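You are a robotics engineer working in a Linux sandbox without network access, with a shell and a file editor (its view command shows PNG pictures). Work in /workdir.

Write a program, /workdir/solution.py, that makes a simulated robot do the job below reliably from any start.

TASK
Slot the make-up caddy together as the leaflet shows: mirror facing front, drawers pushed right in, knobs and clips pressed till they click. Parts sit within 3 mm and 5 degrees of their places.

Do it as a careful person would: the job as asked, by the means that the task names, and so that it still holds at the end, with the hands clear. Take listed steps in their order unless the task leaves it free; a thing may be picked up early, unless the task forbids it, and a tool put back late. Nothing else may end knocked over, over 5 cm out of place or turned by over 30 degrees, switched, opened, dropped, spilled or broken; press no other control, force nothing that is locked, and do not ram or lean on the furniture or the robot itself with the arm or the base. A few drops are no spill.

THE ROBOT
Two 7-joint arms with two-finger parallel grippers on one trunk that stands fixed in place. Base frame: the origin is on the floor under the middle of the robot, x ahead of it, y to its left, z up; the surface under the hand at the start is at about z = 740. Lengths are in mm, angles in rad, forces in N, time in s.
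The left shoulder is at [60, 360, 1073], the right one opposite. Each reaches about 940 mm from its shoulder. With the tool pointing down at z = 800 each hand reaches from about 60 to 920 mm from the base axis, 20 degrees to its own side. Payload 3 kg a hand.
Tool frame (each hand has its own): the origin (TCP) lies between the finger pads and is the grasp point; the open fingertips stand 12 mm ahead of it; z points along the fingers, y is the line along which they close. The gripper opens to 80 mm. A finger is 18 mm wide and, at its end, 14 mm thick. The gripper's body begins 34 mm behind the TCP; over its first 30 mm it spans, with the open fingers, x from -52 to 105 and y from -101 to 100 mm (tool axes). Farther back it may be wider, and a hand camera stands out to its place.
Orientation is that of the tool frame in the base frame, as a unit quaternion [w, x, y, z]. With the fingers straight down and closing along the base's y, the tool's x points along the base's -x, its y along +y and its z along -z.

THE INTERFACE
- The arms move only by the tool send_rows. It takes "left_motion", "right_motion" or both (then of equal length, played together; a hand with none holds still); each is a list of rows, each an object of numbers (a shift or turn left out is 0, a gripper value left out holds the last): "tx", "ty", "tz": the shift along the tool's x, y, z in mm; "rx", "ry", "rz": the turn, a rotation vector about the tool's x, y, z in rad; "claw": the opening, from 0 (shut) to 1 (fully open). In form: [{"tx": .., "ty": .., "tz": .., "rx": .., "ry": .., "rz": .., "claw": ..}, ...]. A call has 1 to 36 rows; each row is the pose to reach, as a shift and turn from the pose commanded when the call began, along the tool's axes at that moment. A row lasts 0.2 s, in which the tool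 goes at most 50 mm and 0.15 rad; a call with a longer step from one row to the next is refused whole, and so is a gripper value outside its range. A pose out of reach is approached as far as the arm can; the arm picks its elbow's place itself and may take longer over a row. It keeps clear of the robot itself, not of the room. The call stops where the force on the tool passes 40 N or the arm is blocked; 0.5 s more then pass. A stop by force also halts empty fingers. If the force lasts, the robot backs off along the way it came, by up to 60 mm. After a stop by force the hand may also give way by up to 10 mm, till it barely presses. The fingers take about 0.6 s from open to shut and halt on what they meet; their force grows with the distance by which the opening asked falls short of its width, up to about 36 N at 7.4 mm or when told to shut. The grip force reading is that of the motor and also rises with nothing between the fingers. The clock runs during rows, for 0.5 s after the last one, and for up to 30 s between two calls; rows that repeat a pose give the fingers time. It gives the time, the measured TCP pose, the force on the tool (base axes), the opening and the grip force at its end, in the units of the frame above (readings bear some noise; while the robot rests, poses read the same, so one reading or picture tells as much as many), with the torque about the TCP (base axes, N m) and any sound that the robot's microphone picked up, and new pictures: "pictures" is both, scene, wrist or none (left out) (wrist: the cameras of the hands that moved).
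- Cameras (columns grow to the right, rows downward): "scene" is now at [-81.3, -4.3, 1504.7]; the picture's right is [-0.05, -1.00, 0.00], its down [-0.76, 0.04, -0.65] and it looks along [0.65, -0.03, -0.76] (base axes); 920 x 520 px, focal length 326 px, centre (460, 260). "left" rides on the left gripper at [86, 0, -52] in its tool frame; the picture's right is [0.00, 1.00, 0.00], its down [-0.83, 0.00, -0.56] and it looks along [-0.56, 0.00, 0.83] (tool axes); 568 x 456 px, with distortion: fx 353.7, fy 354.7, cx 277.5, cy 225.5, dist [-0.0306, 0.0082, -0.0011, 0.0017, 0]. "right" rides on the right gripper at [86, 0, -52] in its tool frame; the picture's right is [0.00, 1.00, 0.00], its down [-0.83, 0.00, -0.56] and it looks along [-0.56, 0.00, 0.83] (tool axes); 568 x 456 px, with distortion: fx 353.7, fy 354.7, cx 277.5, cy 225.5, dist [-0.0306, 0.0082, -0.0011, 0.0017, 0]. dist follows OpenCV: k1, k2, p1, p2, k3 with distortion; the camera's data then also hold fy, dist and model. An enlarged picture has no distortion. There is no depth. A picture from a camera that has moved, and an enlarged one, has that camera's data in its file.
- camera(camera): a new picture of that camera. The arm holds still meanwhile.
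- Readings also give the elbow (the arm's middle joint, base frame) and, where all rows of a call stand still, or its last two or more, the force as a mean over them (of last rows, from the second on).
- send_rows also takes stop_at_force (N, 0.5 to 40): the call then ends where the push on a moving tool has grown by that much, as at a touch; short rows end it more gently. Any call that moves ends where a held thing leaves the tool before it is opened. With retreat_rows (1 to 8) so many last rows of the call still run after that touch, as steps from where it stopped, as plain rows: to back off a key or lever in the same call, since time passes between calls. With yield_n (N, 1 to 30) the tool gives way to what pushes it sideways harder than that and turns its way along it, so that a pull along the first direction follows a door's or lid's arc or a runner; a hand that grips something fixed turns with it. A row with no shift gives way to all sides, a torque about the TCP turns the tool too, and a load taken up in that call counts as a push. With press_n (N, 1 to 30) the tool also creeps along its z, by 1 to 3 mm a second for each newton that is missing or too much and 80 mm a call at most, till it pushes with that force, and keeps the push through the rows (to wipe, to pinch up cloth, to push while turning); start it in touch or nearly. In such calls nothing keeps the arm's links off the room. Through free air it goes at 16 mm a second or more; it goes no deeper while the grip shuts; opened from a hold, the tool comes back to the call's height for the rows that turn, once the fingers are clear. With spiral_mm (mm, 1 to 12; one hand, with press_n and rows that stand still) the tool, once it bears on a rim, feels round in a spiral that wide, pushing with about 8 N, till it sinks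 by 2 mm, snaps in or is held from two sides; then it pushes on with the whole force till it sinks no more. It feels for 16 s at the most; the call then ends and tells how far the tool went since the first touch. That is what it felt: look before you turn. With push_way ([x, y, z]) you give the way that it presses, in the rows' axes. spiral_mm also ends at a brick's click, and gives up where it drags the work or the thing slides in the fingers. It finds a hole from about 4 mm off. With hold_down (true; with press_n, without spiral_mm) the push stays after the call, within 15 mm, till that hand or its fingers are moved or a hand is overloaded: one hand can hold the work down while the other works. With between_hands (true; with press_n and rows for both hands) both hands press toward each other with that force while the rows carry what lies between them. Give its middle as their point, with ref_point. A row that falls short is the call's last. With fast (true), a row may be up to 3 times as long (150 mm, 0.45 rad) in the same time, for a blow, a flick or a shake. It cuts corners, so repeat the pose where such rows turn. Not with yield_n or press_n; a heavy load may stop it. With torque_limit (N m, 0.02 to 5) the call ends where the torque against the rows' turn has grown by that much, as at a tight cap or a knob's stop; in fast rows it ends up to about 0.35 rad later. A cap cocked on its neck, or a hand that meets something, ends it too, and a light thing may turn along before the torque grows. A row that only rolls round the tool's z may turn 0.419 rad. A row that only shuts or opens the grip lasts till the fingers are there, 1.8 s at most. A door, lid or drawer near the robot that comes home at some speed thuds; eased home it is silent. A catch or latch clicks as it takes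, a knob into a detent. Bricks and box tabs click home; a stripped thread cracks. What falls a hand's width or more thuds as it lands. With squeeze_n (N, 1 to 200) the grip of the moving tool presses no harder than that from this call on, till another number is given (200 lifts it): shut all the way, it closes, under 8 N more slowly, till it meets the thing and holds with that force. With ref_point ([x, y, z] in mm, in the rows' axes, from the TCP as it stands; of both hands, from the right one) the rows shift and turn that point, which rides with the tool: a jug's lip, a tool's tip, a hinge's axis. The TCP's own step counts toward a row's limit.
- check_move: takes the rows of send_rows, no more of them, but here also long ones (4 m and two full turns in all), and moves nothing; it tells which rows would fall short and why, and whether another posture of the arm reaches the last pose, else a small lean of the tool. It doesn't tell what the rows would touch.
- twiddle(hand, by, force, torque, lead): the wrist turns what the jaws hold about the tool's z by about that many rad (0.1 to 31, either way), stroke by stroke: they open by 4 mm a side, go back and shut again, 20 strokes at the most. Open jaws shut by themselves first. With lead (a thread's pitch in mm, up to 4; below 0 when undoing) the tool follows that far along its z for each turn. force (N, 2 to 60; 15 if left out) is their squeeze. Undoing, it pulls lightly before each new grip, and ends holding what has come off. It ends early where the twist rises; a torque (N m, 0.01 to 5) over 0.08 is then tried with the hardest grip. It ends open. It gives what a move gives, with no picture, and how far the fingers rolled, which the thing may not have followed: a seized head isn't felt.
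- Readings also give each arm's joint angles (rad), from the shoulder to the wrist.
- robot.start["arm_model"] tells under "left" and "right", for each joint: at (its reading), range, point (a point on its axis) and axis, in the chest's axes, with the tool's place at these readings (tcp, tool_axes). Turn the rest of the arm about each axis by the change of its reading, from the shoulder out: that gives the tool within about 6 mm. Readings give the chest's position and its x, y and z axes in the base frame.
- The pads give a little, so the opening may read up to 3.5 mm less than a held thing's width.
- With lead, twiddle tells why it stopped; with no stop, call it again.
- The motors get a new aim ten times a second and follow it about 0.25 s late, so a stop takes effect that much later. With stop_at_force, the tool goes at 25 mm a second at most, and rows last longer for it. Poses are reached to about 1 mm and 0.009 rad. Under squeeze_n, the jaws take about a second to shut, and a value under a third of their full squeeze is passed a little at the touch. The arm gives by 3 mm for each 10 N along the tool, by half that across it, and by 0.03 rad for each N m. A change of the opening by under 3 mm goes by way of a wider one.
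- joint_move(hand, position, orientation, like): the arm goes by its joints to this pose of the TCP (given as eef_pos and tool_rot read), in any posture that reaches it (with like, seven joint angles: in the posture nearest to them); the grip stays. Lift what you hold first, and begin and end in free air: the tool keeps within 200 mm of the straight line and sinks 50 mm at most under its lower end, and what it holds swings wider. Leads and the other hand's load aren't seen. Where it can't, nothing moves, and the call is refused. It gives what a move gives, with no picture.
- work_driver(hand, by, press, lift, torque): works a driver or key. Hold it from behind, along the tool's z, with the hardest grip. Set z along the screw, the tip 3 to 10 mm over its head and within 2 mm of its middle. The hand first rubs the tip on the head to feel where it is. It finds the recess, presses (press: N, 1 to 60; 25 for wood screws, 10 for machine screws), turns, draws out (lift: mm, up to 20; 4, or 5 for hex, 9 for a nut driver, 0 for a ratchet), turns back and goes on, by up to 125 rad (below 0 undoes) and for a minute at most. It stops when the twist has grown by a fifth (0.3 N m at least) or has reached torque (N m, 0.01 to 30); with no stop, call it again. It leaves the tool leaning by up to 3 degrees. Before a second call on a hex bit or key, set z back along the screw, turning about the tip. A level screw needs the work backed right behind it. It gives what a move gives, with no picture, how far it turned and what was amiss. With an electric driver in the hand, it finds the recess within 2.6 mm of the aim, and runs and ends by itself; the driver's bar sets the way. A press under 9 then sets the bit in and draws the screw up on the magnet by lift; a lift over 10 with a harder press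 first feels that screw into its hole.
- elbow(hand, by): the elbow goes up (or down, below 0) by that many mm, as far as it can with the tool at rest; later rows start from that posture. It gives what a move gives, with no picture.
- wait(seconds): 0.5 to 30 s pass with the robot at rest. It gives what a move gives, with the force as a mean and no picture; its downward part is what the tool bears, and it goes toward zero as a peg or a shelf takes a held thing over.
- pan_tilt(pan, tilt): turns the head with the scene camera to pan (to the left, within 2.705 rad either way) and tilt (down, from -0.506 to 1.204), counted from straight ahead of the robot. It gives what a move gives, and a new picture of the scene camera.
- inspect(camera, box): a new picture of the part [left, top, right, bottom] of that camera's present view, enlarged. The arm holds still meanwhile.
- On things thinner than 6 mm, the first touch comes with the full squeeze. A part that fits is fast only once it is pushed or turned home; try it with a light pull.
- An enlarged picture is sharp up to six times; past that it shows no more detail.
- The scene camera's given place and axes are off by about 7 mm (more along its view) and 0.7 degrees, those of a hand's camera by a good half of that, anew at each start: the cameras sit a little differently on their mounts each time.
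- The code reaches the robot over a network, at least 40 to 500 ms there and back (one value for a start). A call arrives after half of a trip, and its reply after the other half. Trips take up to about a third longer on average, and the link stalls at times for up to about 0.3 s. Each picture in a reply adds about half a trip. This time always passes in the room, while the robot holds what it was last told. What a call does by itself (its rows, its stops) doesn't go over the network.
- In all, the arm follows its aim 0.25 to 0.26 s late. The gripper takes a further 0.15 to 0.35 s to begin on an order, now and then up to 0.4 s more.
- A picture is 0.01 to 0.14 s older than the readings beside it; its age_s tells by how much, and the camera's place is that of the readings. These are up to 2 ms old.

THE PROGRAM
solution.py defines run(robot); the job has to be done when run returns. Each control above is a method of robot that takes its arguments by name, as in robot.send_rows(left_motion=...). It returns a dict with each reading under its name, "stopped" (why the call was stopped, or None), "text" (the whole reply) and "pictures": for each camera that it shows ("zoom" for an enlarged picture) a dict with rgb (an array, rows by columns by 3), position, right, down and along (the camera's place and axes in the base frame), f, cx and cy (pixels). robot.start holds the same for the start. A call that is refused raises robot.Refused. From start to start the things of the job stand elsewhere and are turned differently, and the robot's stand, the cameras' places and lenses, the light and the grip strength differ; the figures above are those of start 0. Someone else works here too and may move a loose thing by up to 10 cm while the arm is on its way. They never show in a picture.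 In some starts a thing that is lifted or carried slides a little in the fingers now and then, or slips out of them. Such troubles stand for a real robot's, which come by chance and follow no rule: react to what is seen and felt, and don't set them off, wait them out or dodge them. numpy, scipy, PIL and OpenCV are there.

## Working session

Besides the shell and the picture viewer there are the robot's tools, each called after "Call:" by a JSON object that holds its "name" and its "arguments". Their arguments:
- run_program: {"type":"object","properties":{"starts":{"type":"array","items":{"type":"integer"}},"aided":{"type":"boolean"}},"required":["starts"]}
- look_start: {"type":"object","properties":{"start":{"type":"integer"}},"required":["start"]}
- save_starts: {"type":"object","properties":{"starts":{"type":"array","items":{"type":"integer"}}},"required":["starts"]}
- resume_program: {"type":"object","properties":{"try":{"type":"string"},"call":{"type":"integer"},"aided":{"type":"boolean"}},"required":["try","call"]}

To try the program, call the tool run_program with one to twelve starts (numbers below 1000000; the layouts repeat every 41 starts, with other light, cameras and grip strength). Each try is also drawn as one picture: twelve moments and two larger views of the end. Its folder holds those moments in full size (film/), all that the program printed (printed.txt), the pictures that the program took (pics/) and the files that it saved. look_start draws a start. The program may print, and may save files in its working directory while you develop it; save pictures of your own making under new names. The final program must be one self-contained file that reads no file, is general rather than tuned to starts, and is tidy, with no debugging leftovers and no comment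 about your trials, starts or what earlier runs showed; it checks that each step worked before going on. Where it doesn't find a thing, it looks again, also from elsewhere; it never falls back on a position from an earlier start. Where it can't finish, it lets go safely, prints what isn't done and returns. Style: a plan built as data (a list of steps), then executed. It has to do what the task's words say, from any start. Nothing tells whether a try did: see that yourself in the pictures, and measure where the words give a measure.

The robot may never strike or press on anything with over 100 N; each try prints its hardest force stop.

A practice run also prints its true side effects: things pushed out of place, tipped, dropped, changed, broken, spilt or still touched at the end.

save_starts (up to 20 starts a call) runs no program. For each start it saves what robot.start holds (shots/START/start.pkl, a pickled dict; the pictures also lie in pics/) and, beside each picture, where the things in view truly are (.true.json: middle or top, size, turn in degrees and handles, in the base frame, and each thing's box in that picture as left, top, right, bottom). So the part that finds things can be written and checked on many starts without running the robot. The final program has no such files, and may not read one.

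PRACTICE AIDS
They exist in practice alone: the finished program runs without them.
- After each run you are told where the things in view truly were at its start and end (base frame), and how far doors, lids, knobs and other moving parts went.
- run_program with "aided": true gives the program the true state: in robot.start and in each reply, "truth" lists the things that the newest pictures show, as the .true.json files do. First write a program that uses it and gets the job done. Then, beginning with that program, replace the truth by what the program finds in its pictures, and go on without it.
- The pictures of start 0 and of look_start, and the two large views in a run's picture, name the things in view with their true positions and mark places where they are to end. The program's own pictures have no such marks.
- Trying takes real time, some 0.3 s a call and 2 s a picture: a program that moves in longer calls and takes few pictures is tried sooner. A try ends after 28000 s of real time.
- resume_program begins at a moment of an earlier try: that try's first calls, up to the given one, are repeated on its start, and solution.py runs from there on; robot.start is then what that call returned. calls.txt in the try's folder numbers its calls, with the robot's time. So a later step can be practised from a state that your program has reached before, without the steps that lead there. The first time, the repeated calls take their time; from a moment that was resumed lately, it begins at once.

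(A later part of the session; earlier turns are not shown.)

```bash
cd /workdir && cat src/70_take.py src/72_regrasp.py src/75_turn.py
```

```text
# ---------------------------------------------------------------------- taking a part

SMALL = 50          # the size that knobs and clips stay under
AWKWARD = -7        # a grasp of less merit is worth the trouble of moving the thing first
FINGER_MARGIN, HAND_MARGIN = 3, 15      # kept between the fingers of the two hands, and between their other parts


@dataclass
class Grasp:
    pose: np.ndarray        # of the tool, in the part's frame
    width: float
    opening: float          # of the fingers as they come and go
    cost: float
    turn: float             # about the part's z; the part is the same when turned by that
    lean: float             # how far a board tips in its rack as the fingers shut
    leeway: float = 2.      # how far off the width may be

    def seat(self, part):
        """The part's pose as this grasp takes it."""
        foot = part.shape.low[2] + 8
        return part.pose @ frame(z=foot, rx=self.lean) @ frame(z=-foot, rz=self.turn)


def grips(spots, tilts, width=5., yaw=0., back=0., spare=12., turns=(0,), leans=(0,)):
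    """Grasps from above at the spots, closing along the part's y turned by yaw, tilted about that line and drawn
    back along the fingers. Earlier spots and tilts are preferred."""
    return [Grasp(backed(frame(*spot, ry=tilt, rz=yaw) @ frame(ry=180, rz=spin), back),
                  width, width + spare + 2.5 * abs(lean), .15 * (i + j) + .3 * abs(lean), turn, lean)
            for (i, spot), (j, tilt), spin, turn, lean
            in itertools.product(enumerate(spots), enumerate(tilts), (0, 180), turns, leans)]


def touches(spots, tilts, yaw=0.):
    """Like grips, but with the shut fingers' tips on the spots."""
    return grips(spots, tilts, width=0, yaw=yaw, back=TIP, spare=0)


def best_grasp(bench, hand, part, grasps, later, along=()):
    """The merit of the grasp that leaves most room and suits the arm best, and that grasp.
    It has to suit the part's later poses too; along are the bodies that move along to there."""
    if not grasps:
        return -np.inf, None
    taking = np.array([[backed(g.seat(part) @ g.pose, d) for d in (70, 25, 0)] for g in grasps])
    using = np.array([[pose @ g.pose for pose in later] + [backed(later[-1] @ g.pose, d) for d in (30, 70)] for g in grasps])
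    poses = np.concatenate([taking, using], 1)
    legs = [poses] if np.allclose(later[0], part.pose) else [taking, using]
    joints, awkward = (np.concatenate(results, 1) for results in zip(*map(hand.arm.follow, legs)))
    bounds = -np.array([g.cost for g in grasps]) - .8 * awkward.max(1)
    holder = hand.other.bodies() if part.parent is hand.other else []
    stages = (slice(0, 3), bench.obstacles(hand, [part]) + holder), (slice(3, None), bench.obstacles(hand, [part, *along]))
    best = -np.inf, None
    for k in np.argsort(-bounds):
        if bounds[k] <= best[0]:
            break
        room = 5
        for stage, obstacles in stages:
            if room > .7:
                room = min(room, *hand.clearance(poses[k, stage], joints[k, stage], obstacles, 5, grasps[k].opening))
        if room > .7:
            best = max(best, (bounds[k] - (5 - room) ** 2 / 3, grasps[k]), key=lambda rated: rated[0])
    return best


def recheck(bench, part, views):
    """Fits a part that is about to be gripped to new pictures, and tells whether it is still there."""
    if part.parent in bench.hands:
        guess = Guess([part], in_hand_spread(part) + [.5, .5, .5, .2, .2, .2], part.parent.pose)
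    elif part.parent:
        fit([Guess(bench.riders(part.parent), (2, 2, .7, .1, .1, .3))], views, bench.scene)
        guess = Guess([part], (1, .6, .4, 1, .3, .4), part.pose)
    else:
        guess = Guess([part], (3, 3, .3, .1, .1, 3))
    return fit([guess], views, bench.scene) > .5


def in_hand_spread(part):
    """How a part may be off between the pads, along the tool's axes."""
    return np.array([1, .3, 1, .4, .5, .4] if part.shape.size < SMALL else [2, .3, 2, .4, 2, .4])


def close_on(hand, part, grasp):
    """Takes the open fingers in and shuts them. Tells whether they hold the part; if not, they are drawn back."""
    goal = grasp.seat(part) @ grasp.pose
    hand.spread(grasp.opening)
    hand.line(backed(goal, 22), pace=12)
    if hand.line(goal, pace=4, stop_at_force=6):
        hand.trim(goal, 1.4)
    else:
        hand.line(backed(hand.pose, .7), pace=2)
    if gap(hand.pose, goal)[0] < 3.5 and hand.spread(0) and abs(hand.opening + .5 - grasp.width) < grasp.leeway:
        off = untwist(inv(hand.pose) @ goal) * [1, 0, 1, 0, 1, 0]
        part.parent, part.local, part.clicked = hand, twist(off) @ inv(grasp.pose), False
        hand.load, hand.working_on, hand.grasp = part, part, grasp
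        return True
    hand.spread(grasp.opening)
    hand.line(backed(goal, 60), pace=8)
    return False


def grip(bench, hand, part, grasps, later, along=()):
    """Grips the part in a way that also suits its later poses."""
    for attempt in range(6):
        grasp = best_grasp(bench, hand, part, grasps, later, along)[1]
        if not grasp:
            raise Trouble(f'there is no room to grip the {part.name}')
        before, others = part.middle, [other for other in grasps if other is not grasp]
        try:
            bench.travel(hand, backed(grasp.seat(part) @ grasp.pose, 70))
        except NoWay:
            grasps = others
            continue
        hand.spread(max(grasp.opening, 50))
        cameras = [hand] + [hand.other] * (part.parent is hand.other)
        if not recheck(bench, part, [camera.picture(padded(part.points, 15)) for camera in cameras]):
            if part.parent is hand.other:
                break
            bench.locate([part], part.middle)
        elif np.linalg.norm(part.middle - before) < 6:
            if close_on(hand, part, grasp):
                return
            if attempt and not part.parent:
                bench.locate([part], part.middle)
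    raise Trouble(f'the {part.name} could not be gripped')


def way_out(bench, hand):
    """The direction in which the load gets clear: upward, unless something is in the way there. Also tells if it is."""
    obstacles, part = bench.obstacles(hand), hand.load

    def jammed(points):
        return np.any([body.shape.nearness(place(inv(body.pose), points), 1) < -1.2 for body in obstacles], 0)

    ways = unit([part.pose[:3, 2] if hand.grasp.lean else (0, 0, 1)]
                + [(x, y, z) for z in (1, 0) for x in (-1, 0, 1) for y in (-1, 0, 1) if x or y])
    points = part.points[~jammed(part.points)]
    jams = [jammed((points + way * np.arange(5, 45, 5)[:, None, None]).reshape(-1, 3)).mean() for way in ways]
    best = np.argmin(jams + .004 * (np.arange(len(ways)) > 0))
    return ways[best], best > 0


def take(bench, hand, part, grasps, later):
    """Grips the part and lifts it clear."""
    holder = part.parent
    grip(bench, hand, part, grasps, later)
    for _ in range(5):
        way, sideways = way_out(bench, hand)
        if not hand.line(shifted(hand.aimed, 28 * way), pace=4, stop_at_force=12):
            hand.ease()
            let_go(hand, holder)
            raise Trouble(f'the {part.name} is stuck')
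        if not sideways:
            return


def let_go(hand, onto):
    """Leaves the load to a body or to the table, and draws the hand back."""
    part, hand.load = hand.load, None
    part.ride_on(onto)
    hand.spread(hand.grasp.opening)
    hand.line(backed(hand.aimed, 25), pace=5)
    hand.line(backed(hand.aimed, 45))


# ---------------------------------------------------------------------- changing the grip on a part

@lru_cache
def all_grasps(shape):
    """Grasps from all round, between faces that lie across one of the shape's axes."""
    found = []
    for closing, tilt in itertools.product((frame(), frame(rz=90), frame(rx=90)), range(0, 360, 15)):
        axes = closing @ frame(ry=tilt)
        skin = place(inv(axes), shape.skin)
        skin = skin[np.argsort(skin[:, 1])]
        spots = spaced([skin[:, 0].min() - 8], [skin[:, 0].max() + 8], min(shape.size / 8, 8))[:, 0]
        for x, depth in itertools.product(spots, (4, 9, 16)):
            strip = skin[abs(skin[:, 0] - x) < 11]
            tip = strip[:, 2].min() + depth
            strip = strip[strip[:, 2] < tip + 1]
            for piece in np.split(strip, np.flatnonzero(np.diff(strip[:, 1]) > 22) + 1):
                low, high = piece[[0, -1], 1]
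                touched = piece[(abs(piece[:, 0] - x) < 8) & (piece[:, 2] < tip - .5)]
                one, other = (touched[abs(touched[:, 1] - side) < .5, ::2] for side in (low, high))
                facing = one[(np.linalg.norm(one[:, None] - other, axis=2) < 2.2).any(1)]
                if 3 < high - low < 75 and len(facing) > 3 and np.ptp(facing, axis=0).min() > 1.9:
                    pose = axes @ frame(x, (low + high) / 2, tip - 12)
                    cost = (15 / (2 + np.linalg.norm(np.ptp(facing, axis=0))) + (high - low > 68)
                            + np.linalg.norm(pose[:3, 3] - shape.middle) / 120)
                    found += [Grasp(pose @ frame(rz=spin), high - low, min(high - low + 12, FULL_OPENING), cost, 0, 0, 2.5)
                              for spin in (0, 180)]
    room = room_for(thinned(shape.skin, 300), inv(np.array([g.pose for g in found])),
                    [Body('hand', PALM_WITH_CAMERA, np.eye(4))], 5)
    return [grasp for grasp, space in zip(found, room) if space > 4]


def hand_room(grasps, pose, obstacles, within, back=0., shut=False):
    """For each grasp of a thing at that pose, how near the fingers come to the obstacles, and how near the palm."""
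    tools = np.array([backed(pose @ frame(rz=grasp.turn) @ grasp.pose, back) for grasp in grasps])
    fingers = tools[:, None] @ np.array([finger_poses(grasp.width if shut else grasp.opening) for grasp in grasps])
    return (room_for(thinned(FINGER.skin, 150), fingers.reshape(-1, 4, 4), obstacles, within).reshape(-1, 2).min(1),
            room_for(thinned(PALM_WITH_CAMERA.skin, 300), tools, obstacles, within))


def cheapest(grasps, most):
    """Some of the grasps, spread over all of them but mostly cheap ones."""
    order = np.argsort([grasp.cost for grasp in grasps] + np.random.default_rng(0).gumbel(size=len(grasps)) / 2)
    return [grasps[k] for k in order[:most]]


def roomy(grasps, pose, obstacles):
    """Those grasps of a thing at that pose that come from above and leave the hand clear of the obstacles."""
    grasps = [grasp for grasp in grasps if (pose @ grasp.pose)[2, 2] < -.2]
    room = np.min(hand_room(grasps, pose, obstacles, 2), 0) if grasps else []
    return [grasp for grasp, space in zip(grasps, room) if space > .7]


def beside(held, grasps):
    """Those of the grasps by which one hand can come and go while the other does so by held; tight ones cost more."""
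    if not grasps:
        return []
    tool = frame(rz=held.turn) @ held.pose
    palm = [Body('hand', PALM_WITH_CAMERA, tool)]
    fingers = [Body('finger', FINGER, backed(tool, back) @ finger)
               for opening, back in ((held.width, 0), (held.opening, 0), (held.opening, 25)) for finger in finger_poses(opening)]
    room = np.min(hand_room(grasps, np.eye(4), palm, 45), 0) - HAND_MARGIN
    for back, shut in ((0, True), (0, False), (25, False)):
        fingers_room, palm_room = hand_room(grasps, np.eye(4), fingers, 45, back, shut)
        room = np.min([room, fingers_room - FINGER_MARGIN, palm_room - HAND_MARGIN], 0)
    return [replace(grasp, cost=grasp.cost + 3 * np.exp(-space / 8)) for grasp, space in zip(grasps, room) if space > 0]


def leaving_free(grasps, wanted):
    """Those of the grasps that leave one of the wanted grasps free for the other hand."""
    found = {}
    for other in cheapest(wanted, 6):
        found = {**{id(grasp.pose): grasp for grasp in beside(other, grasps)}, **found}
    return list(found.values())


def meeting(bench, giver, grasps, later):
    """A pose for the giver in which the other hand can take its load over, and the grasp for that; or None."""
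    taker, part, count = giver.other, giver.load, 4000
    dice = np.random.default_rng(int(giver.reply['clock']))
    picks = dice.integers(len(grasps), size=count)
    spots = dice.uniform((380, -220, TABLE_LEVEL + 170), (620, 220, TABLE_LEVEL + 380), (count, 3))
    poses = twist(np.c_[spots, Rotation.random(count, random_state=dice).as_rotvec(degrees=True)]) @ frame(*-part.shape.middle)
    giving, taking = poses @ inv(part.local), poses @ np.array([frame(rz=g.turn) @ g.pose for g in grasps])[picks]
    costs = np.array([grasp.cost for grasp in grasps])[picks] + spots[:, 2] / 150
    inward = sum(tools[:, :3, 2] @ (.3, -.6 * hand.side, -.7) for hand, tools in ((giver, giving), (taker, taking)))
    some = np.argsort(costs / 8 - inward)[:400]
    postures, awkward = giver.arm.solve(giving[some])
    costs = costs[some] + awkward + taker.arm.solve(taking[some])[1]
    failures = np.zeros(len(grasps))
    for k in np.argsort(costs)[:np.isfinite(costs).sum()]:
        pose, pick = giving[some[k]], picks[some[k]]
        away = np.array([[pose, backed(pose, 70)]])
        (joints,), (awkward,) = giver.arm.follow(away, postures[k:k + 1])
        if failures[pick] > 2 or failures.sum() > 40 or np.isinf(awkward[1]) or (
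                giver.clearance(away[0], joints, bench.obstacles(giver), 40).min() < 30):
            continue
        with giver.pretending(pose, postures[k]):
            start = backed(taking[some[k]], 70)
            if best_grasp(bench, taker, part, [grasps[pick]], later or [part.pose])[0] > AWKWARD * 2 and (
                    bench.free_way(taker, start, taker.arm.solve(start)[0][0])):
                return pose, grasps[pick]
        failures[pick] += 1
    return None


def hand_over(bench, job):
    """Passes a part to the other hand, which takes it as its job wants or else so that the first hand can.
    Tells whether there was a way to."""
    part = bench[job.part]
    giver, taker = part.parent, part.parent.other
    held = replace(giver.grasp, pose=inv(part.local), turn=0)
    wanted = [grasp for grasp in job.grasps if not grasp.lean]

    def choices():
        if taker.name in job.hands:
            yield beside(held, wanted), job.path(bench['base'].pose)
        free = beside(held, cheapest(all_grasps(part.shape), 600))
        yield leaving_free(free, wanted) if giver.name in job.hands else free, None

    bench.park(taker)
    for grasps, later in choices():
        found = grasps and meeting(bench, giver, grasps, later)
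        if found:
            bench.travel(giver, found[0])
            with giver.reserved():
                grip(bench, taker, part, [found[1]], later or [part.pose])
            let_go(giver, taker)
            return True
    return False


def pick_up(bench, job):
    """Takes a part that lies awkwardly by any grasp, best by one that leaves the job's grasps free for the other hand."""
    part = bench[job.part]
    grasps = cheapest(roomy(all_grasps(part.shape), part.pose, bench.obstacles(bench.left, [part])), 200)
    handy = leaving_free(grasps, [grasp for grasp in job.grasps if not grasp.lean])
    choices = [(hand, grasps, 0) for hand in bench.hands] + [
        (hand, handy, 4) for hand in bench.hands if hand.other.name in job.hands]
    hand, grasps, _ = max(choices, key=lambda choice: best_grasp(bench, choice[0], part, choice[1], [part.pose])[0] + choice[2])
    take(bench, hand, part, grasps, [part.pose])


# ---------------------------------------------------------------------- turning the caddy

WORK_SPOT = np.array([485., -65.])      # where both hands get at the caddy well, its front to the right
BASE_RIM = BASE.skin[BASE.skin[:, 2] == -4]


def choose_site(bench, movable=()):
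    """The place nearest to the work spot that is free of all but the movable shapes."""
    base = bench['base']
    sites = twist([(x, y, base.pose[2, 3], 0, 0, 0) for x in range(455, 520, 10) for y in range(-145, 10, 10)])
    others = [body for body in bench.scene if body not in bench.riders(base) and body.shape not in movable]
    cost = np.linalg.norm(sites[:, :2, 3] - WORK_SPOT, axis=1) + 8 * (25 - room_for(BASE_RIM, sites, others, 25))
    return sites[cost.argmin()]


def sliding_way(bench, site):
    """Poses of the base on a short and free way over the table to the site."""
    base, dice = bench['base'], np.random.default_rng(0)
    others = [body for body in bench.scene if body not in bench.riders(base)]
    start, end = np.r_[base.pose[:2, 3], heading(base.pose)], np.r_[site[:2, 3], 0]
    ways = []
    for count in range(400):
        end[2] = count % 2 * np.sign(start[2]) * 360
        stops = [start + f * (end - start) + np.r_[dice.normal(size=2) * count / 6, 0]
                 for f in np.sort(dice.choice([0, dice.random(), 1], 2))]
        corners = np.array([start, *stops, end])
        lengths = np.linalg.norm(np.diff(corners, axis=0) * [1, 1, 2.4], axis=1)
        steps = np.vstack([np.linspace(a, b, int(n / 12) + 2)[1:] for a, b, n in zip(corners, corners[1:], lengths)])
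        poses = twist(np.c_[steps[:, :2], np.tile([site[2, 3], 0, 0], (len(steps), 1)), steps[:, 2]])
        room = room_for(BASE_RIM, np.array([base.pose, *poses]), others, 25)
        wanted = np.minimum(room[0] + 3 * np.arange(len(room)), min(room[-1], 20))
        if bench.work_area(poses[:, :3, 3] - [130, 0, 0]).all():
            ways.append((lengths.sum() + 150 * np.maximum(wanted - room, 0).max(), poses))
    if not ways:
        raise Trouble('there is no way to slide the base')
    return min(ways, key=lambda way: way[0])[1]


def turn_caddy(bench, handle, grasps):
    """Slides the base to its site by a wall that stands in it, with as many grips as the wrist needs."""
    base, handle, site = bench['base'], bench[handle], choose_site(bench)
    for _ in range(5):
        distance, angle = gap(base.pose, site)
        if distance < 8 and angle < 3:
            return
        whole_way, caddy = sliding_way(bench, site), bench.riders(base)
        for share, hand in itertools.product((1, .6, .3), bench.hands):
            way = whole_way[:int(np.ceil(share * len(whole_way)))]
            later = [handle.pose, *thinned(way, 12) @ handle.local]
            if best_grasp(bench, hand, handle, grasps, later, caddy)[1]:
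                break
        bench.park(hand.other)
        grip(bench, hand, handle, grasps, later, caddy)
        held = inv(base.pose) @ hand.aimed
        hand.line(*(way @ held), pace=5, stop_at_force=15)
        base.pose = levelled(hand.pose @ inv(held), base.pose[2, 3])
        let_go(hand, base)
        view = bench.look(hand, base.points, distances=(300,))
        if not view or fit([Guess(caddy, ON_TABLE * [3, 3, 1, 1, 1, 4])], [view], bench.scene) < .55:
            bench.locate([base], base.middle)
    raise Trouble('the base could not be turned to its site')
```

```bash
cd /workdir && cat src/77_room.py
```

```text
# ---------------------------------------------------------------------- making room

ALL_ROUND = range(0, 360, 15)
TURNS = (0, 45, -45, 90, -90, 135, -135, 180)
KNOB_GRASPS = (grips([(0, 0, 14)], (54, 35), 14, yaw=90, back=6, turns=ALL_ROUND)
               + grips([(0, 0, 13)], (66, 56, 80), 14, yaw=90, back=9, turns=(90, 270)))
CLIP_GRASPS = grips([(0, 0, 16)], (0, 15, -15, 30, -30), 25, yaw=90, turns=(0, 180))
FRONT_LANE = Shape(None, [block(-90, 90, -230, -64, -12, 50)], step=0)      # where the drawers are lined up
REAR_LANE = Shape(None, [block(-100, 100, 64, 250, 50, 100)], step=0)       # where a hand backs the caddy

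MOVABLE = (KNOB, CLIP, CUP, DRAWER)


def loose_things(bench):
    return [body for body in bench.scene if body.shape in MOVABLE and not body.parent]


def upset(shape, pose):
    """Whether a thing has to be turned over before it can be set in."""
    return pose[2, 2] < (-.9 if shape is KNOB else .9)


def ways_to_move(bench, thing):
    """Grasps for moving a loose thing, each set with its pose over a spot as it is let go, and as it then lies."""
    spot, level = frame(*thing.middle[:2], min(thing.points[:, 2])), bench.racks[2, 3]
    if upset(thing.shape, thing.pose) and thing.shape is KNOB:
        yield (grips([(0, 0, .5)], (145, 135, 157), 12, yaw=90, back=8, turns=ALL_ROUND),
               frame(z=8, rx=108) @ frame(z=-14.5), frame(y=14.5, z=6.5, ry=88, rz=-90))
    elif upset(thing.shape, thing.pose):
        possible = roomy(all_grasps(thing.shape), thing.pose, bench.obstacles(bench.left, [thing]))
        for rest in map(thing.shape.standing, (np.eye(4), frame(rx=90), frame(rx=-90))):
            if rest[2, 2] > thing.pose[2, 2] + .1:
                yield cheapest(roomy(possible, raised(spot @ rest, level - spot[2, 3]), bench.surroundings[:1]), 40), rest, rest
        return
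    if thing.shape is CUP:
        grasps = grips([(0, 0, 96)], (0, 20, -20), 38) + grips([(0, 0, 96)], (0, 20, -20), 48, yaw=90)
    elif thing.shape is DRAWER:
        grasps = (grips([(43.25, 0, 31), (-43.25, 0, 31)], (0, 20, -20), 3.5, yaw=90)
                  + grips([(0, 48.25, 31)], (0, 20, -20), 3.5))
    else:
        grasps = []
        for yaw in range(0, 180, 15):
            width = np.ptp(place(inv(spot @ frame(rz=yaw)), thing.points)[:, 1])
            height = max(np.ptp(thing.points[:, 2]) * (thing.pose[2, 3] > level + 20), 15)
            for grasp in grips([(0, 0, height)], (0, 15, -15, 30, -30), width, yaw):
                grasps.append(replace(grasp, pose=inv(thing.pose) @ spot @ grasp.pose, cost=grasp.cost + width / 8 - 1.5,
                                      leeway=width - 8))
    yield grasps, inv(spot) @ thing.pose, inv(spot) @ thing.pose


def merit(bench, job, part=None):
    """How well the job's part, or a twin of it, can be taken and set in as things stand, and by which hand."""
    part, path = part or bench[job.part], job.path(bench['base'].pose)
    loose = [body for body in loose_things(bench) if body.name != part.name]
    if part.shape is DRAWER and room_for(part.shape.skin, np.array(path[:2]), loose, 5).min() < 4:
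        return -np.inf, ''
    return max((best_grasp(bench, getattr(bench, hand), part, job.grasps, path)[0], hand) for hand in job.hands)


def finished(bench, site):
    """The bench as it will be with the boards and drawers in the caddy at the site."""
    future = bench.imagined({'base': site})
    future.things.update({name: Body(name, bench[name].shape, job.home, future['base'])
                          for name, job in bench.jobs.items() if bench[name].shape not in (KNOB, CLIP, CUP)})
    return future


def free_spots(bench, hand, thing, site):
    """Places on the table that suit the hand and have room all round, the best first."""
    others = [body for body in {*bench.scene, *finished(bench, site).scene} if body.name != thing.name]
    others += [Body('lane', lane, site) for lane in (FRONT_LANE, REAR_LANE)[:1 + (thing.shape is CUP)]]
    spots = twist([(x, hand.side * y, bench.racks[2, 3], 0, 0, 0) for x in range(390, 740, 20) for y in range(40, 400, 20)])
    spots = spots[bench.work_area(spots[:, :3, 3] + [-60, hand.side * (60 if hand.side > 0 else 130), 0])]
    room = np.minimum(room_for(np.array([[0, 0, 8.]]), spots, others, 200) - thing.shape.size / 2 + 75,
                      room_for(np.array([[0, 0, 80.]]), spots, others, 200))
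    wish = (450, hand.side * (300 if hand.name in bench.jobs[thing.name].hands else 100))
    cost = np.linalg.norm(spots[:, :2, 3] - wish, axis=1) + 8 * np.maximum(115 - room, 0)
    for _ in range(4):
        spot = spots[cost.argmin()]
        yield spot
        cost[np.linalg.norm(spots[:, :3, 3] - spot[:3, 3], axis=1) < 60] = np.inf


def moves(bench, thing, site):
    """Ways to put a loose thing elsewhere: hand, grasps, its pose as it is let go and as it then lies."""
    hands = sorted(bench.hands, key=lambda hand: hand.name not in bench.jobs[thing.name].hands)
    for (grasps, *poses), hand in itertools.product(ways_to_move(bench, thing), hands):
        taking = best_grasp(bench, hand, thing, grasps, [thing.pose])[0]
        if np.isfinite(taking):
            for spot, turn in itertools.product(free_spots(bench, hand, thing, site), TURNS):
                goal, lying = (spot @ frame(rz=turn) @ pose for pose in poses)
                if best_grasp(bench, hand, thing, grasps, [raised(goal, 40), goal])[0] > min(taking - 1, -4):
                    yield hand, grasps, goal, lying


def set_aside(bench, thing, site):
    """Puts a loose thing where it is out of the way and good to take. Tells whether there was a way to."""
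    future, best = finished(bench, site), None
    for hand, grasps, goal, lying in moves(bench, thing, site):
        if merit(future.imagined({thing.name: lying}), bench.jobs[thing.name])[0] > AWKWARD:
            best = hand, grasps, goal
            break
        if not best and np.any(np.greater(gap(goal, thing.pose), 70)):
            best = hand, grasps, goal
        if best and upset(thing.shape, lying):
            break
    if best:
        hand, grasps, goal = best
        take(bench, hand, thing, grasps, [raised(goal, 40), goal])
        put_down(bench, hand, goal)
    return bool(best)


def put_down(bench, hand, goal):
    """Puts the load on the table, and looks how it has come to lie."""
    thing, tool = hand.load, goal @ inv(hand.load.local)
    bench.travel(hand, raised(tool, 40))
    hand.line(raised(tool, 15))
    hand.line(tool, pace=2, stop_at_force=4)
    let_go(hand, None)
    bench.examine(thing, thing.pose)
    if not thing.known:
        bench.locate([thing], goal[:3, 3], 120)


def lay_down(bench, hand):
    """Puts the load on a free spot: in a pose of rest if the grip allows, or else as near to one as it can."""
    part = hand.load
    spots = [spot @ frame(rz=turn) for spot in free_spots(bench, hand, part, bench['base'].pose) for turn in TURNS]
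    for attitude in [*part.shape.rests, *(frame(rx=roll) @ DOWN @ part.local for roll in (45, -45, 0))]:
        goals = np.array(spots) @ part.shape.standing(attitude)
        tools = goals @ inv(part.local)
        joints, awkward = hand.arm.solve(tools)
        awkward[hand.clearance(raised(tools, 1.5), joints, bench.obstacles(hand), 3, hand.grasp.opening) < 1.2] = np.inf
        if np.isfinite(awkward).any():
            return put_down(bench, hand, goals[awkward.argmin()])
    raise Trouble(f'there is no place to lay the {part.name} down')


def clear_site(bench, turned):
    """Sets aside what lies on the caddy's site, or could not be taken from beside the finished caddy."""
    site = bench['base'].pose if turned else choose_site(bench, movable=MOVABLE)
    for thing in loose_things(bench):
        near = room_for(BASE_RIM, site[None], [thing], 80)[0] < (75 if thing.shape is CUP else 20)
        near |= turned and REAR_LANE.nearness(place(inv(site), thing.points), 20).min() < 20
        small = thing.shape in (KNOB, CLIP) and thing.middle[2] < bench.racks[2, 3] + 20
        if near or small and merit(finished(bench, site), bench.jobs[thing.name])[0] < AWKWARD:
            set_aside(bench, thing, site)


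def make_room(bench, job):
    """Sees to it that the job's part can be taken as the job wants, and returns the hand for that, or None.
    Of loose parts that are alike, the one that is best to take gets the job's name."""
    part = bench[job.part]
    for _ in range(4):
        loose = sorted(loose_things(bench), key=lambda body: np.linalg.norm(body.middle - part.middle))
        twins = [body for body in loose if body.shape is part.shape] if part in loose else [part]
        (rating, hand), best = max(((merit(bench, job, twin), twin) for twin in twins), key=lambda rated: rated[0])
        if np.isfinite(rating):
            part.local, best.local = best.local, part.local
            return getattr(bench, hand)
        in_the_way = (body for body in loose if body is part or np.isfinite(merit(bench.imagined({body.name: None}), job)[0]))
        if not any(set_aside(bench, body, bench['base'].pose) for body in in_the_way):
            break
    return None


def fetch(bench, job):
    """Gets the job's part into a hand that holds it as the job wants, and returns that hand."""
    part = bench[job.part]
    if part.parent not in bench.hands:
        hand = make_room(bench, job)
        if hand:
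            take(bench, hand, part, job.grasps, job.path(bench['base'].pose))
        else:
            pick_up(bench, job)
    for _ in range(5):
        hand = part.parent
        if hand.name in job.hands and any(hand.grasp.pose is grasp.pose for grasp in job.grasps):
            return hand
        if not hand_over(bench, job):
            lay_down(bench, hand)
            break
    raise Trouble(f'the {part.name} is not held as it has to be')
```

```bash
cd /workdir && cat src/80_set.py src/90_plan.py
```

```text
# ---------------------------------------------------------------------- setting a part in

ON_TABLE = np.array([1.5, 1.5, .4, .05, .05, .6])
IN_PLACE = np.array([.5, .5, .4, .7, .7, .3])


@dataclass
class Job:
    """How one part gets to its place. Offsets are (x, y, z and turns) from home, in the caddy's frame."""
    part: str
    hands: tuple
    home: np.ndarray
    grasps: list
    approach: list          # offsets on the way to the last one, at which the part is lined up
    entry: tuple = ()       # offsets from there on to where it is let go, if that is not home
    mates: tuple = ()       # the parts it has to meet, if not just the base
    way: tuple = (0, 0, -1)
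    force: float = 8.
    pushes: tuple = ()      # how the fingertips can push it home
    backstop: tuple = ()    # how the other hand backs the back board meanwhile
    clicks: bool = False
    play: tuple = (0, 0, 0)     # how far from home nothing guides it

    def pose(self, offset):
        """The part's pose in the caddy's frame at that offset."""
        return frame(*(self.home[:3, 3] + offset[:3]), *offset[3:]) @ frame(*-self.home[:3, 3]) @ self.home

    @property
    def last(self):
        return self.entry[-1] if self.entry else (0, 0, 0)

    def path(self, caddy):
        """The part's poses on its way into the caddy."""
        return [caddy @ self.pose(offset) for offset in (*self.approach, *self.entry, self.last)]


def see_caddy(bench, views):
    """Fits the caddy to the views."""
    base = bench['base']
    base.pose = levelled(base.pose, bench.racks[2, 3] + 12)
    if track(bench.riders(base), ON_TABLE, (6, 6, 1, 1, 1, 6), views, bench.scene) < .5:
        raise Trouble('the caddy is not where it was')


def sight(bench, hand, job, views):
    """Fits the held part and the caddy to the views. Returns the frame that the part has to be brought to."""
    part, base = hand.load, bench['base']
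    mates = [bench[name] for name in job.mates]
    see_caddy(bench, views)
    if track([part], in_hand_spread(part), (4, 1, 4, 1, 4, 1), views, bench.scene, hand.pose) < .45:
        raise Trouble(f'the {part.name} is not seen in the hand')
    refine([Guess([part], in_hand_spread(part) / 2, hand.pose),
            Guess([b for b in bench.riders(base) if b not in mates], ON_TABLE / 2)]
           + [Guess([mate], IN_PLACE, base.pose @ frame(*bench.jobs[mate.name].home[:3, 3])) for mate in mates],
           views, bench.scene)
    offsets = []
    for mate in mates:
        nearest = mate.shape.skin[part.shape.nearness(place(inv(part.pose) @ mate.pose, mate.shape.skin), 200).argmin()]
        offsets.append(place(mate.pose, nearest) - place(base.pose @ bench.jobs[mate.name].home, nearest))
    return shifted(base.pose, np.mean(offsets, 0)) if mates else base.pose


def post_observer(bench, hand, points, poses):
    """Brings the other hand's camera to where it sees the points across this hand's line of sight, while this
    hand is at the first of the poses. It stays out of the way of all the poses."""
    joints = hand.arm.follow(np.array([[hand.pose, *poses]]), hand.joints[None])[0][0, 1:]
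    stages = [hand.bodies(pose, posture) for pose, posture in zip(poses, joints)]
    middle = points.mean(0)
    own = unit((poses[0] @ hand.camera.mount)[:3, 3] - middle)

    def across(eye):
        return np.linalg.norm(np.cross(unit(eye - middle), own)) + .3 * abs(unit(eye - middle) @ poses[0][:3, 1])

    pose = bench.vantage(hand.other, points, slopes=(22, 35, 48), distances=(290, 380),
                         avoid=sum(stages, hand.bodies()), screens=stages[0], merit=across)
    if pose is None:
        raise Trouble('there is no place to watch from')
    if gap(pose, hand.other.pose)[0] > 5:
        bench.travel(hand.other, pose)
    hand.other.spread(FULL_OPENING)


def both_views(bench, hand, part):
    """Pictures of the part and the caddy by both hands, and a close one of a small part."""
    points = padded(np.vstack([part.points, bench['base'].points]), 8)
    views = [hand.picture(points), hand.other.picture(points)]
    if part.shape.size < 50:
        views.append(hand.other.picture(padded(part.points, 45)))
    return views


def reach_for(bench, hand, part, touching, way, later):
    """Brings the shut fingers to 12 mm short of the part. Returns the pose, in its frame, at which they touch it."""
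    touch = best_grasp(bench, hand, part, touching, [part.pose, later])[1]
    if not touch:
        raise Trouble(f'there is no room to push on the {part.name}')
    pose = part.pose @ touch.pose
    pose = shifted(pose, -way * ((FINGER.skin * [1, 0, 1] - [0, 0, TIP]) @ (way @ pose[:3, :3])).max())
    start = shifted(pose, -12 * way)
    bench.travel(hand, backed(start, 40))
    hand.spread(0)
    hand.line(start, pace=10)
    return inv(part.pose) @ pose


def draw_back(hand, way):
    hand.line(shifted(hand.pose, -10 * way), pace=4)
    hand.line(backed(hand.aimed, 60))


def feed(hand, goal, way, beyond, force):
    """Takes a part along its way to the goal, aiming so far beyond it. Where it rubs, the hand goes on from
    where the part has led it."""
    for _ in range(5):
        before = hand.pose
        ran = hand.line(shifted(goal, beyond * way), pace=2, stop_at_force=force)
        missing = (goal - hand.pose)[:3, 3] @ way
        if ran or missing < 2 or (hand.pose - before)[:3, 3] @ way < 2:
            return
        goal = shifted(hand.pose, missing * way)


def press_till_click(hand, way):
    """Presses harder, and rocks the part a little, until a click is heard. Tells whether it was."""
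    give = .15 + .15 * (way @ hand.pose[:3, 2]) ** 2        # mm for each N
    pressed, pivot = shifted(hand.pose, 24 * give * way), frame(*place(hand.load.local, hand.load.shape.middle))
    for angle in (0, 2.5, -2.5, 5, -5):
        if hand.load.clicked or not hand.line(pressed @ pivot @ frame(ry=angle) @ inv(pivot), pace=1.5):
            break
    return hand.load.clicked


def enter(bench, hand, job, tool, way):
    """Takes the lined-up part in. Tells whether it got there; if not, it is drawn out again."""
    beyond = 0 if any(job.last) else job.force * (.5 if job.backstop else .3)
    passed = [hand.aimed]
    for pose in map(tool, job.entry[:-1]):
        if not hand.line(pose, pace=2, stop_at_force=job.force):
            break
        passed.append(pose)
    else:
        feed(hand, tool(job.last), way, beyond, job.force)
    missing = (tool(job.last) - hand.pose)[:3, 3]
    arrived = np.linalg.norm(missing - way * min(missing @ way, 0)) < 3
    if job.clicks:
        arrived = hand.load.clicked or arrived and (press_till_click(hand, way) or bool(job.pushes))
    if arrived:
        hand.ease()
    else:
        hand.line(*passed[::-1], pace=4)
    return arrived


def set_in(bench, hand, job):
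    """Brings the held part to where it is let go."""
    part, base, back_board = hand.load, bench['base'], bench['back board']
    target, lined_up = base.pose, job.approach[-1]

    def tool(offset):
        return target @ job.pose(offset) @ inv(part.local)

    bench.travel(hand, tool(job.approach[0]))
    watched = np.vstack([place(target @ job.pose(offset), thinned(part.shape.skin, count))
                         for offset, count in ((lined_up, 200), (job.last, 100))])
    for attempt in range(3):
        post_observer(bench, hand, watched, [tool(lined_up), tool(job.last), backed(tool(job.last), 70)])
        if not attempt and len(job.approach) > 1:
            target = sight(bench, hand, job, both_views(bench, hand, part))
            hand.line(*map(tool, job.approach), pace=5, stop_at_force=6)
        target = sight(bench, hand, job, both_views(bench, hand, part))
        way = target[:3, :3] @ job.way
        if job.backstop:
            touch = reach_for(bench, hand.other, back_board, job.backstop, -way, back_board.pose)
            hand.other.line(shifted(back_board.pose @ touch, -3 * way), pace=1, stop_at_force=2)
        hand.trim(tool(lined_up))
        arrived = enter(bench, hand, job, tool, way)
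        if job.backstop:
            draw_back(hand.other, -way)
        if arrived:
            if job.backstop:
                base.pose = shifted(base.pose, way * ((hand.pose - tool(job.last))[:3, 3] @ way))
            return
    hand.line(*map(tool, job.approach[::-1]), pace=5, stop_at_force=6)
    hand.grasp = replace(hand.grasp, pose=inv(part.local))      # it is no longer trusted as the job's grasp
    raise Trouble(f'the {part.name} does not go in')


def push_home(bench, hand, job):
    """Pushes a part the rest of its way with the fingertips."""
    part, caddy = bench[job.part], bench['base'].pose
    way = caddy[:3, :3] @ job.way
    home = shifted(part.pose, way * ((caddy @ job.home - part.pose)[:3, 3] @ way))
    touch = reach_for(bench, hand, part, job.pushes, way, home)
    hand.working_on = part
    hand.line(shifted(home @ touch, (2 + .3 * job.force * abs(way[2])) * way), pace=2, stop_at_force=job.force)
    part.pose = home
    draw_back(hand, way)
    hand.spread(FULL_OPENING)


def shift_home(bench, hand, job):
    """Lifts a part that stands free a little, and puts it down on its place."""
    part, base = bench[job.part], bench['base']
    grip(bench, hand, part, job.grasps, [part.pose])
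    goal = base.pose @ job.home @ inv(part.local)
    hand.line(raised(hand.aimed, 3), raised(goal, 3), pace=2)
    hand.trim(raised(goal, 3))
    hand.line(goal, pace=1, stop_at_force=4)
    let_go(hand, base)
    hand.spread(FULL_OPENING)


def misplacement(bench, part, views):
    """How far (mm, degrees) the views show a part in the caddy to be from its home."""
    job, base = bench.jobs[part.name], bench['base']
    spread = np.r_[.5 + 2 * np.abs(job.way) + job.play, .7, .7, .7]
    anchor = frame(*part.middle) @ frame(rz=heading(base.pose))
    support = track([part], spread, (5, 5, 2, 4, 4, 4), views, bench.scene, anchor)
    middle = frame(*part.shape.middle)
    return gap(job.home @ middle, part.local @ middle) if support > .5 else (np.inf, np.inf)


def check(bench, hand, job):
    """Makes sure that a part sits in its place, and helps it there if it is short of it."""
    part = bench[job.part]
    for tolerance in (2, 2, 2.4, 2.8):
        with hand.reserved():
            post_observer(bench, hand, part.points, [hand.pose])
        views = both_views(bench, hand, part)
        see_caddy(bench, views)
        distance, angle = misplacement(bench, part, views)
        if (part.clicked and distance < 4) if job.clicks else (distance < tolerance and angle < 4):
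            print(f'{part.name}: {distance:.1f} mm and {angle:.1f} degrees from its place')
            part.local = part.local if any(job.play) else job.home
            return
        if np.isinf(distance):
            break
        if any(job.play):
            shift_home(bench, hand, job)
        elif job.pushes:
            push_home(bench, hand, job)
    part.lose()
    raise Trouble(f'the {part.name} does not sit right')


def adopt(bench, job, within):
    """Counts a loose part to the caddy if it is no farther than that from its home, on its way in."""
    part, home = bench[job.part], bench['base'].pose @ job.home
    shape, way = part.shape, bench['base'].pose[:3, :3] @ job.way
    short = np.clip((place(home, shape.middle) - part.middle) @ way, 0, within)
    seen = inv(shifted(home, -short * way)) @ part.pose
    marked = shape.mark is None or shape is CUP or np.linalg.norm((place(seen, shape.mark[:, :3]) - shape.mark[:, :3]).mean(0)) < 5
    if shape.nearness(place(seen, shape.skin), 5).max() < 3 and marked:
        part.parent, part.pose = bench['base'], shifted(home, -short * way)


def mount(bench, job):
    """Fetches a part, sets it in and checks it. Called again, it goes on from how things stand."""
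    part, base = bench[job.part], bench['base']
    if not part.parent and (not job.clicks or part.clicked):
        adopt(bench, job, 2)
    if not part.parent and job.pushes and not job.clicks and np.isinf(merit(bench, job)[0]):
        adopt(bench, job, 50)
    if part.parent is base:
        hand = getattr(bench, job.hands[0])
        bench.look(hand, part.points)
    else:
        hand = fetch(bench, job)
        with hand.reserved():
            set_in(bench, hand, job)
            let_go(hand, base)
            hand.spread(FULL_OPENING)
    check(bench, hand, job)


def look_over(bench):
    """Looks at the finished caddy from several sides, and sees to every part that is not in its place."""
    views = bench.look_round(np.vstack([body.points for body in bench.riders(bench['base'])]), 10, 340)
    if len(views) < 2:
        raise Trouble('there is no place to look from')
    see_caddy(bench, views)
    doubtful = []
    for job in bench.jobs.values():
        part = bench[job.part]
        before = part.local
        if part.parent is not bench['base'] or np.any(np.greater(misplacement(bench, part, views), (2.5, 4))):
            doubtful.append(job)
        part.local = before
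    for job in doubtful:
        mount(bench, job)


# ---------------------------------------------------------------------- the plan

LEFT, RIGHT = ('left',), ('right',)
SIDES = {'right': 1, 'left': -1}
POST_WALLS, SIDE_WALLS = ('right post wall', 'left post wall'), ('right side wall', 'left side wall')
POST_GRASPS = grips([(20, 0, 150)], (0, 10, -10))
LEANS = (0, 3, -3)


def post_wall_job(side):
    return Job(f'{side} post wall', LEFT, frame(48.5 * SIDES[side], rz=90), POST_GRASPS,
               [(0, 0, 110), (0, 0, 12)], pushes=touches([(20, 0, 160.5)], (0,), yaw=90))


def side_wall_job(side):
    return Job(f'{side} side wall', LEFT, frame(113.5 * SIDES[side], rz=90),
               grips([(38, 0, 75), (47, 0, 75)], (30, 20)),
               [(0, 0, 110), (0, 0, 12)], pushes=touches([(40, 0, 84)], (30, 20)))


def back_board_job():
    return Job('back board', RIGHT, frame(y=47),
               grips([(x, 0, 82) for x in (0, 12, -12, 70, -70)], (0, 15, -15, 30, -30, 45, -45), turns=(0, 180), leans=LEANS),
               [(0, 0, 180), (0, 0, 93)], mates=POST_WALLS + SIDE_WALLS, force=12,
               pushes=touches([(12, 0, 84), (-12, 0, 84)], (0,)))


def pocket_front_job(side):
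    out = SIDES[side]
    return Job(f'{side} pocket front', LEFT, frame(87.5 * out, -46, rz=90 - 90 * out), grips([(10.5, 0, 48)], (0,)),
               [(3 * out, 0, 110), (3 * out, 0, 55)], [(.3 * out, 0, 55), (0, 0, 4.5)],
               pushes=touches([(11, 0, 44)], (0,)))


def divider_job(side):
    out = SIDES[side]
    return Job(f'{side} divider', LEFT, frame(87.5 * out, rz=90 - 90 * out), grips([(1.5, 0, 64)], (20,)),
               [(3 * out, 0, 175), (3 * out, 0, 73)], [(.3 * out, 0, 73), (0, 0, 0)],
               pushes=touches([(0, 0, 64)], (20,)))


def shelf_job():
    return Job('shelf', RIGHT, frame(0, -3.3, 44),
               grips([(-20.5, -34.75, z) for z in (8, 13.5)], (3,), 25.5, turns=(0, 180)), [(0, -42, 78, 0, 20)],
               [(0, -42, 24, 0, 20), (0, -42, 20), (0, -42, .7), (0, -36, .7)], POST_WALLS, (0, 1, 0), 8,
               touches([(0, -47.5, 2.5)], (-60, -50), yaw=90))


def window_board_job():
    return Job('window board', RIGHT, frame(0, -7, 89), grips([(0, -39.9, z) for z in (9, 13.5)], (0, 10, -10), 21.75),
               [(0, 0, 100, 0, 20), (0, 0, 31, 0, 20), (0, 0, 28), (0, 0, 11)], mates=POST_WALLS,
               pushes=touches([(0, -39.9, 5)], (0,)))


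def drawer_job(which, floor, headroom):
    lift = headroom / 2
    return Job(f'{which} drawer', RIGHT, frame(0, -5.5, floor),
               grips([(x, -27, 33) for x in (43.25, -43.25)], (-30, -20, -38), 3.5, yaw=90),
               [(0, -125, 30), (0, -114, lift)], [(0, -42, lift)], POST_WALLS, (0, 1, 0), 8,
               touches([(x, -50, 24) for x in (0, 27, -27)], (-50, -40, -60), yaw=90))


def knob_job(which, floor):
    level = floor + 18.5
    return Job(f'{which} knob', RIGHT, frame(0, -55.5, level, rx=90),
               KNOB_GRASPS,
               [(0, -40, 0), (0, -14, 0)], mates=(f'{which} drawer',), way=(0, 1, 0), force=20,
               backstop=touches([(0, 2.5, level)], (50, 40, 60), yaw=90), clicks=True)


def mirror_job():
    return Job('mirror', LEFT, frame(0, 20, 112), grips([(0, 0, 73)], (0, 15, -15, 30, -30, 45, -45), 6, leans=LEANS),
               [(0, 0, 70), (0, 0, 28)], mates=POST_WALLS, force=5, pushes=touches([(0, 0, 74)], (0,)))


def clip_job(side):
    return Job(f'{side} clip', RIGHT + LEFT, frame(48.5 * SIDES[side], 20, 151.8, rz=90),
               CLIP_GRASPS,
               [(0, 0, 50), (0, 0, 16)], mates=(f'{side} post wall',), force=20,
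               pushes=touches([(0, -4 * SIDES[side], 12.5)], (0,), yaw=90), clicks=True)


def cup_job():
    return Job('cup', LEFT, frame(-81, 23.5), grips([(-7, 0, 100.5)], (-25, -35), 38, turns=(0, 180)),
               [(-5, 0, 180), (-3, 0, 95)], force=5, play=(2, 1, 0))


PLAN = [
    ('find the parts', survey),
    ('right post wall', mount, post_wall_job('right')),
    ('clear the site', clear_site, False),
    ('turn the base to the hands', turn_caddy, 'right post wall', POST_GRASPS),
    ('left post wall', mount, post_wall_job('left')),
    ('clear round the caddy', clear_site, True),
    ('right side wall', mount, side_wall_job('right')),
    ('left side wall', mount, side_wall_job('left')),
    ('back board', mount, back_board_job()),
    ('right pocket front', mount, pocket_front_job('right')),
    ('left pocket front', mount, pocket_front_job('left')),
    ('right divider', mount, divider_job('right')),
    ('left divider', mount, divider_job('left')),
    ('shelf', mount, shelf_job()),
    ('window board', mount, window_board_job()),
    ('lower drawer', mount, drawer_job('lower', 0, 1.8)),
    ('upper drawer', mount, drawer_job('upper', 49, 3)),
    ('lower knob', mount, knob_job('lower', 0)),
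    ('upper knob', mount, knob_job('upper', 49)),
    ('mirror', mount, mirror_job()),
    ('right clip', mount, clip_job('right')),
    ('left clip', mount, clip_job('left')),
    ('cup', mount, cup_job()),
    ('look it over', look_over),
]
JOBS = [step[2] for step in PLAN if step[1] is mount]


def regroup(bench, label):
    """Gets the hands clear after a trouble, and looks where the caddy and any lost things are."""
    for hand in bench.hands:
        hand.line(backed(hand.pose, 30), pace=5, stop_at_force=8)
    for hand in bench.hands:
        bench.park(hand)
    if label == PLAN[0][0]:
        return
    base = bench['base']
    view = base.known and bench.look_with_either(base.points, distances=(320,))
    if not view or track(bench.riders(base), ON_TABLE, (6, 6, 1, 1, 1, 6), [view], bench.scene) < .5:
        bench.locate([base], (base.pose if base.known else base.last_seen)[:3, 3])
    for body in bench.things.values():
        if body.local is None:
            bench.locate([body], body.last_seen[:3, 3])
            if body.name != label:
                adopt(bench, bench.jobs[body.name], 2)
            for other in loose_things(bench):
                if other is not body and np.linalg.norm(other.middle - body.middle) < body.shape.size / 2 + 80:
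                    view = bench.look_with_either(other.points)
                    if view and not recheck(bench, other, [view]):
                        bench.locate([other], other.middle)
    for hand in bench.hands:
        if hand.load and hand.load.name != label:
            lay_down(bench, hand)


def persist(bench, label, action, *arguments):
    """Carries out one step of the plan, starting it anew after a trouble. Tells whether it is done."""
    patience = 10
    while patience > 0:
        try:
            if patience < 10:
                regroup(bench, label)
            action(bench, *arguments)
            return True
        except Exception as trouble:
            print(f'{label}: {trouble}.')
            patience -= 5 if isinstance(trouble, Missing) else 1
    return False


def withdraw(bench):
    """Lays down whatever a hand still holds, and takes the hands out of the way."""
    for hand, step in itertools.product(bench.hands, (lay_down, Bench.park)):
        try:
            if hand.load or step is not lay_down:
                step(bench, hand)
        except Exception as trouble:
            print(f'{hand.name} hand: {trouble}.')


def run(robot):
    bench = Bench(robot, JOBS)
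    for index, step in enumerate(PLAN):
        if not persist(bench, *step):
            print('Not done: ' + '; '.join(label for label, *_ in PLAN[index:]) + '.')
            break
    else:
        print('The caddy is assembled.')
    withdraw(bench)
```

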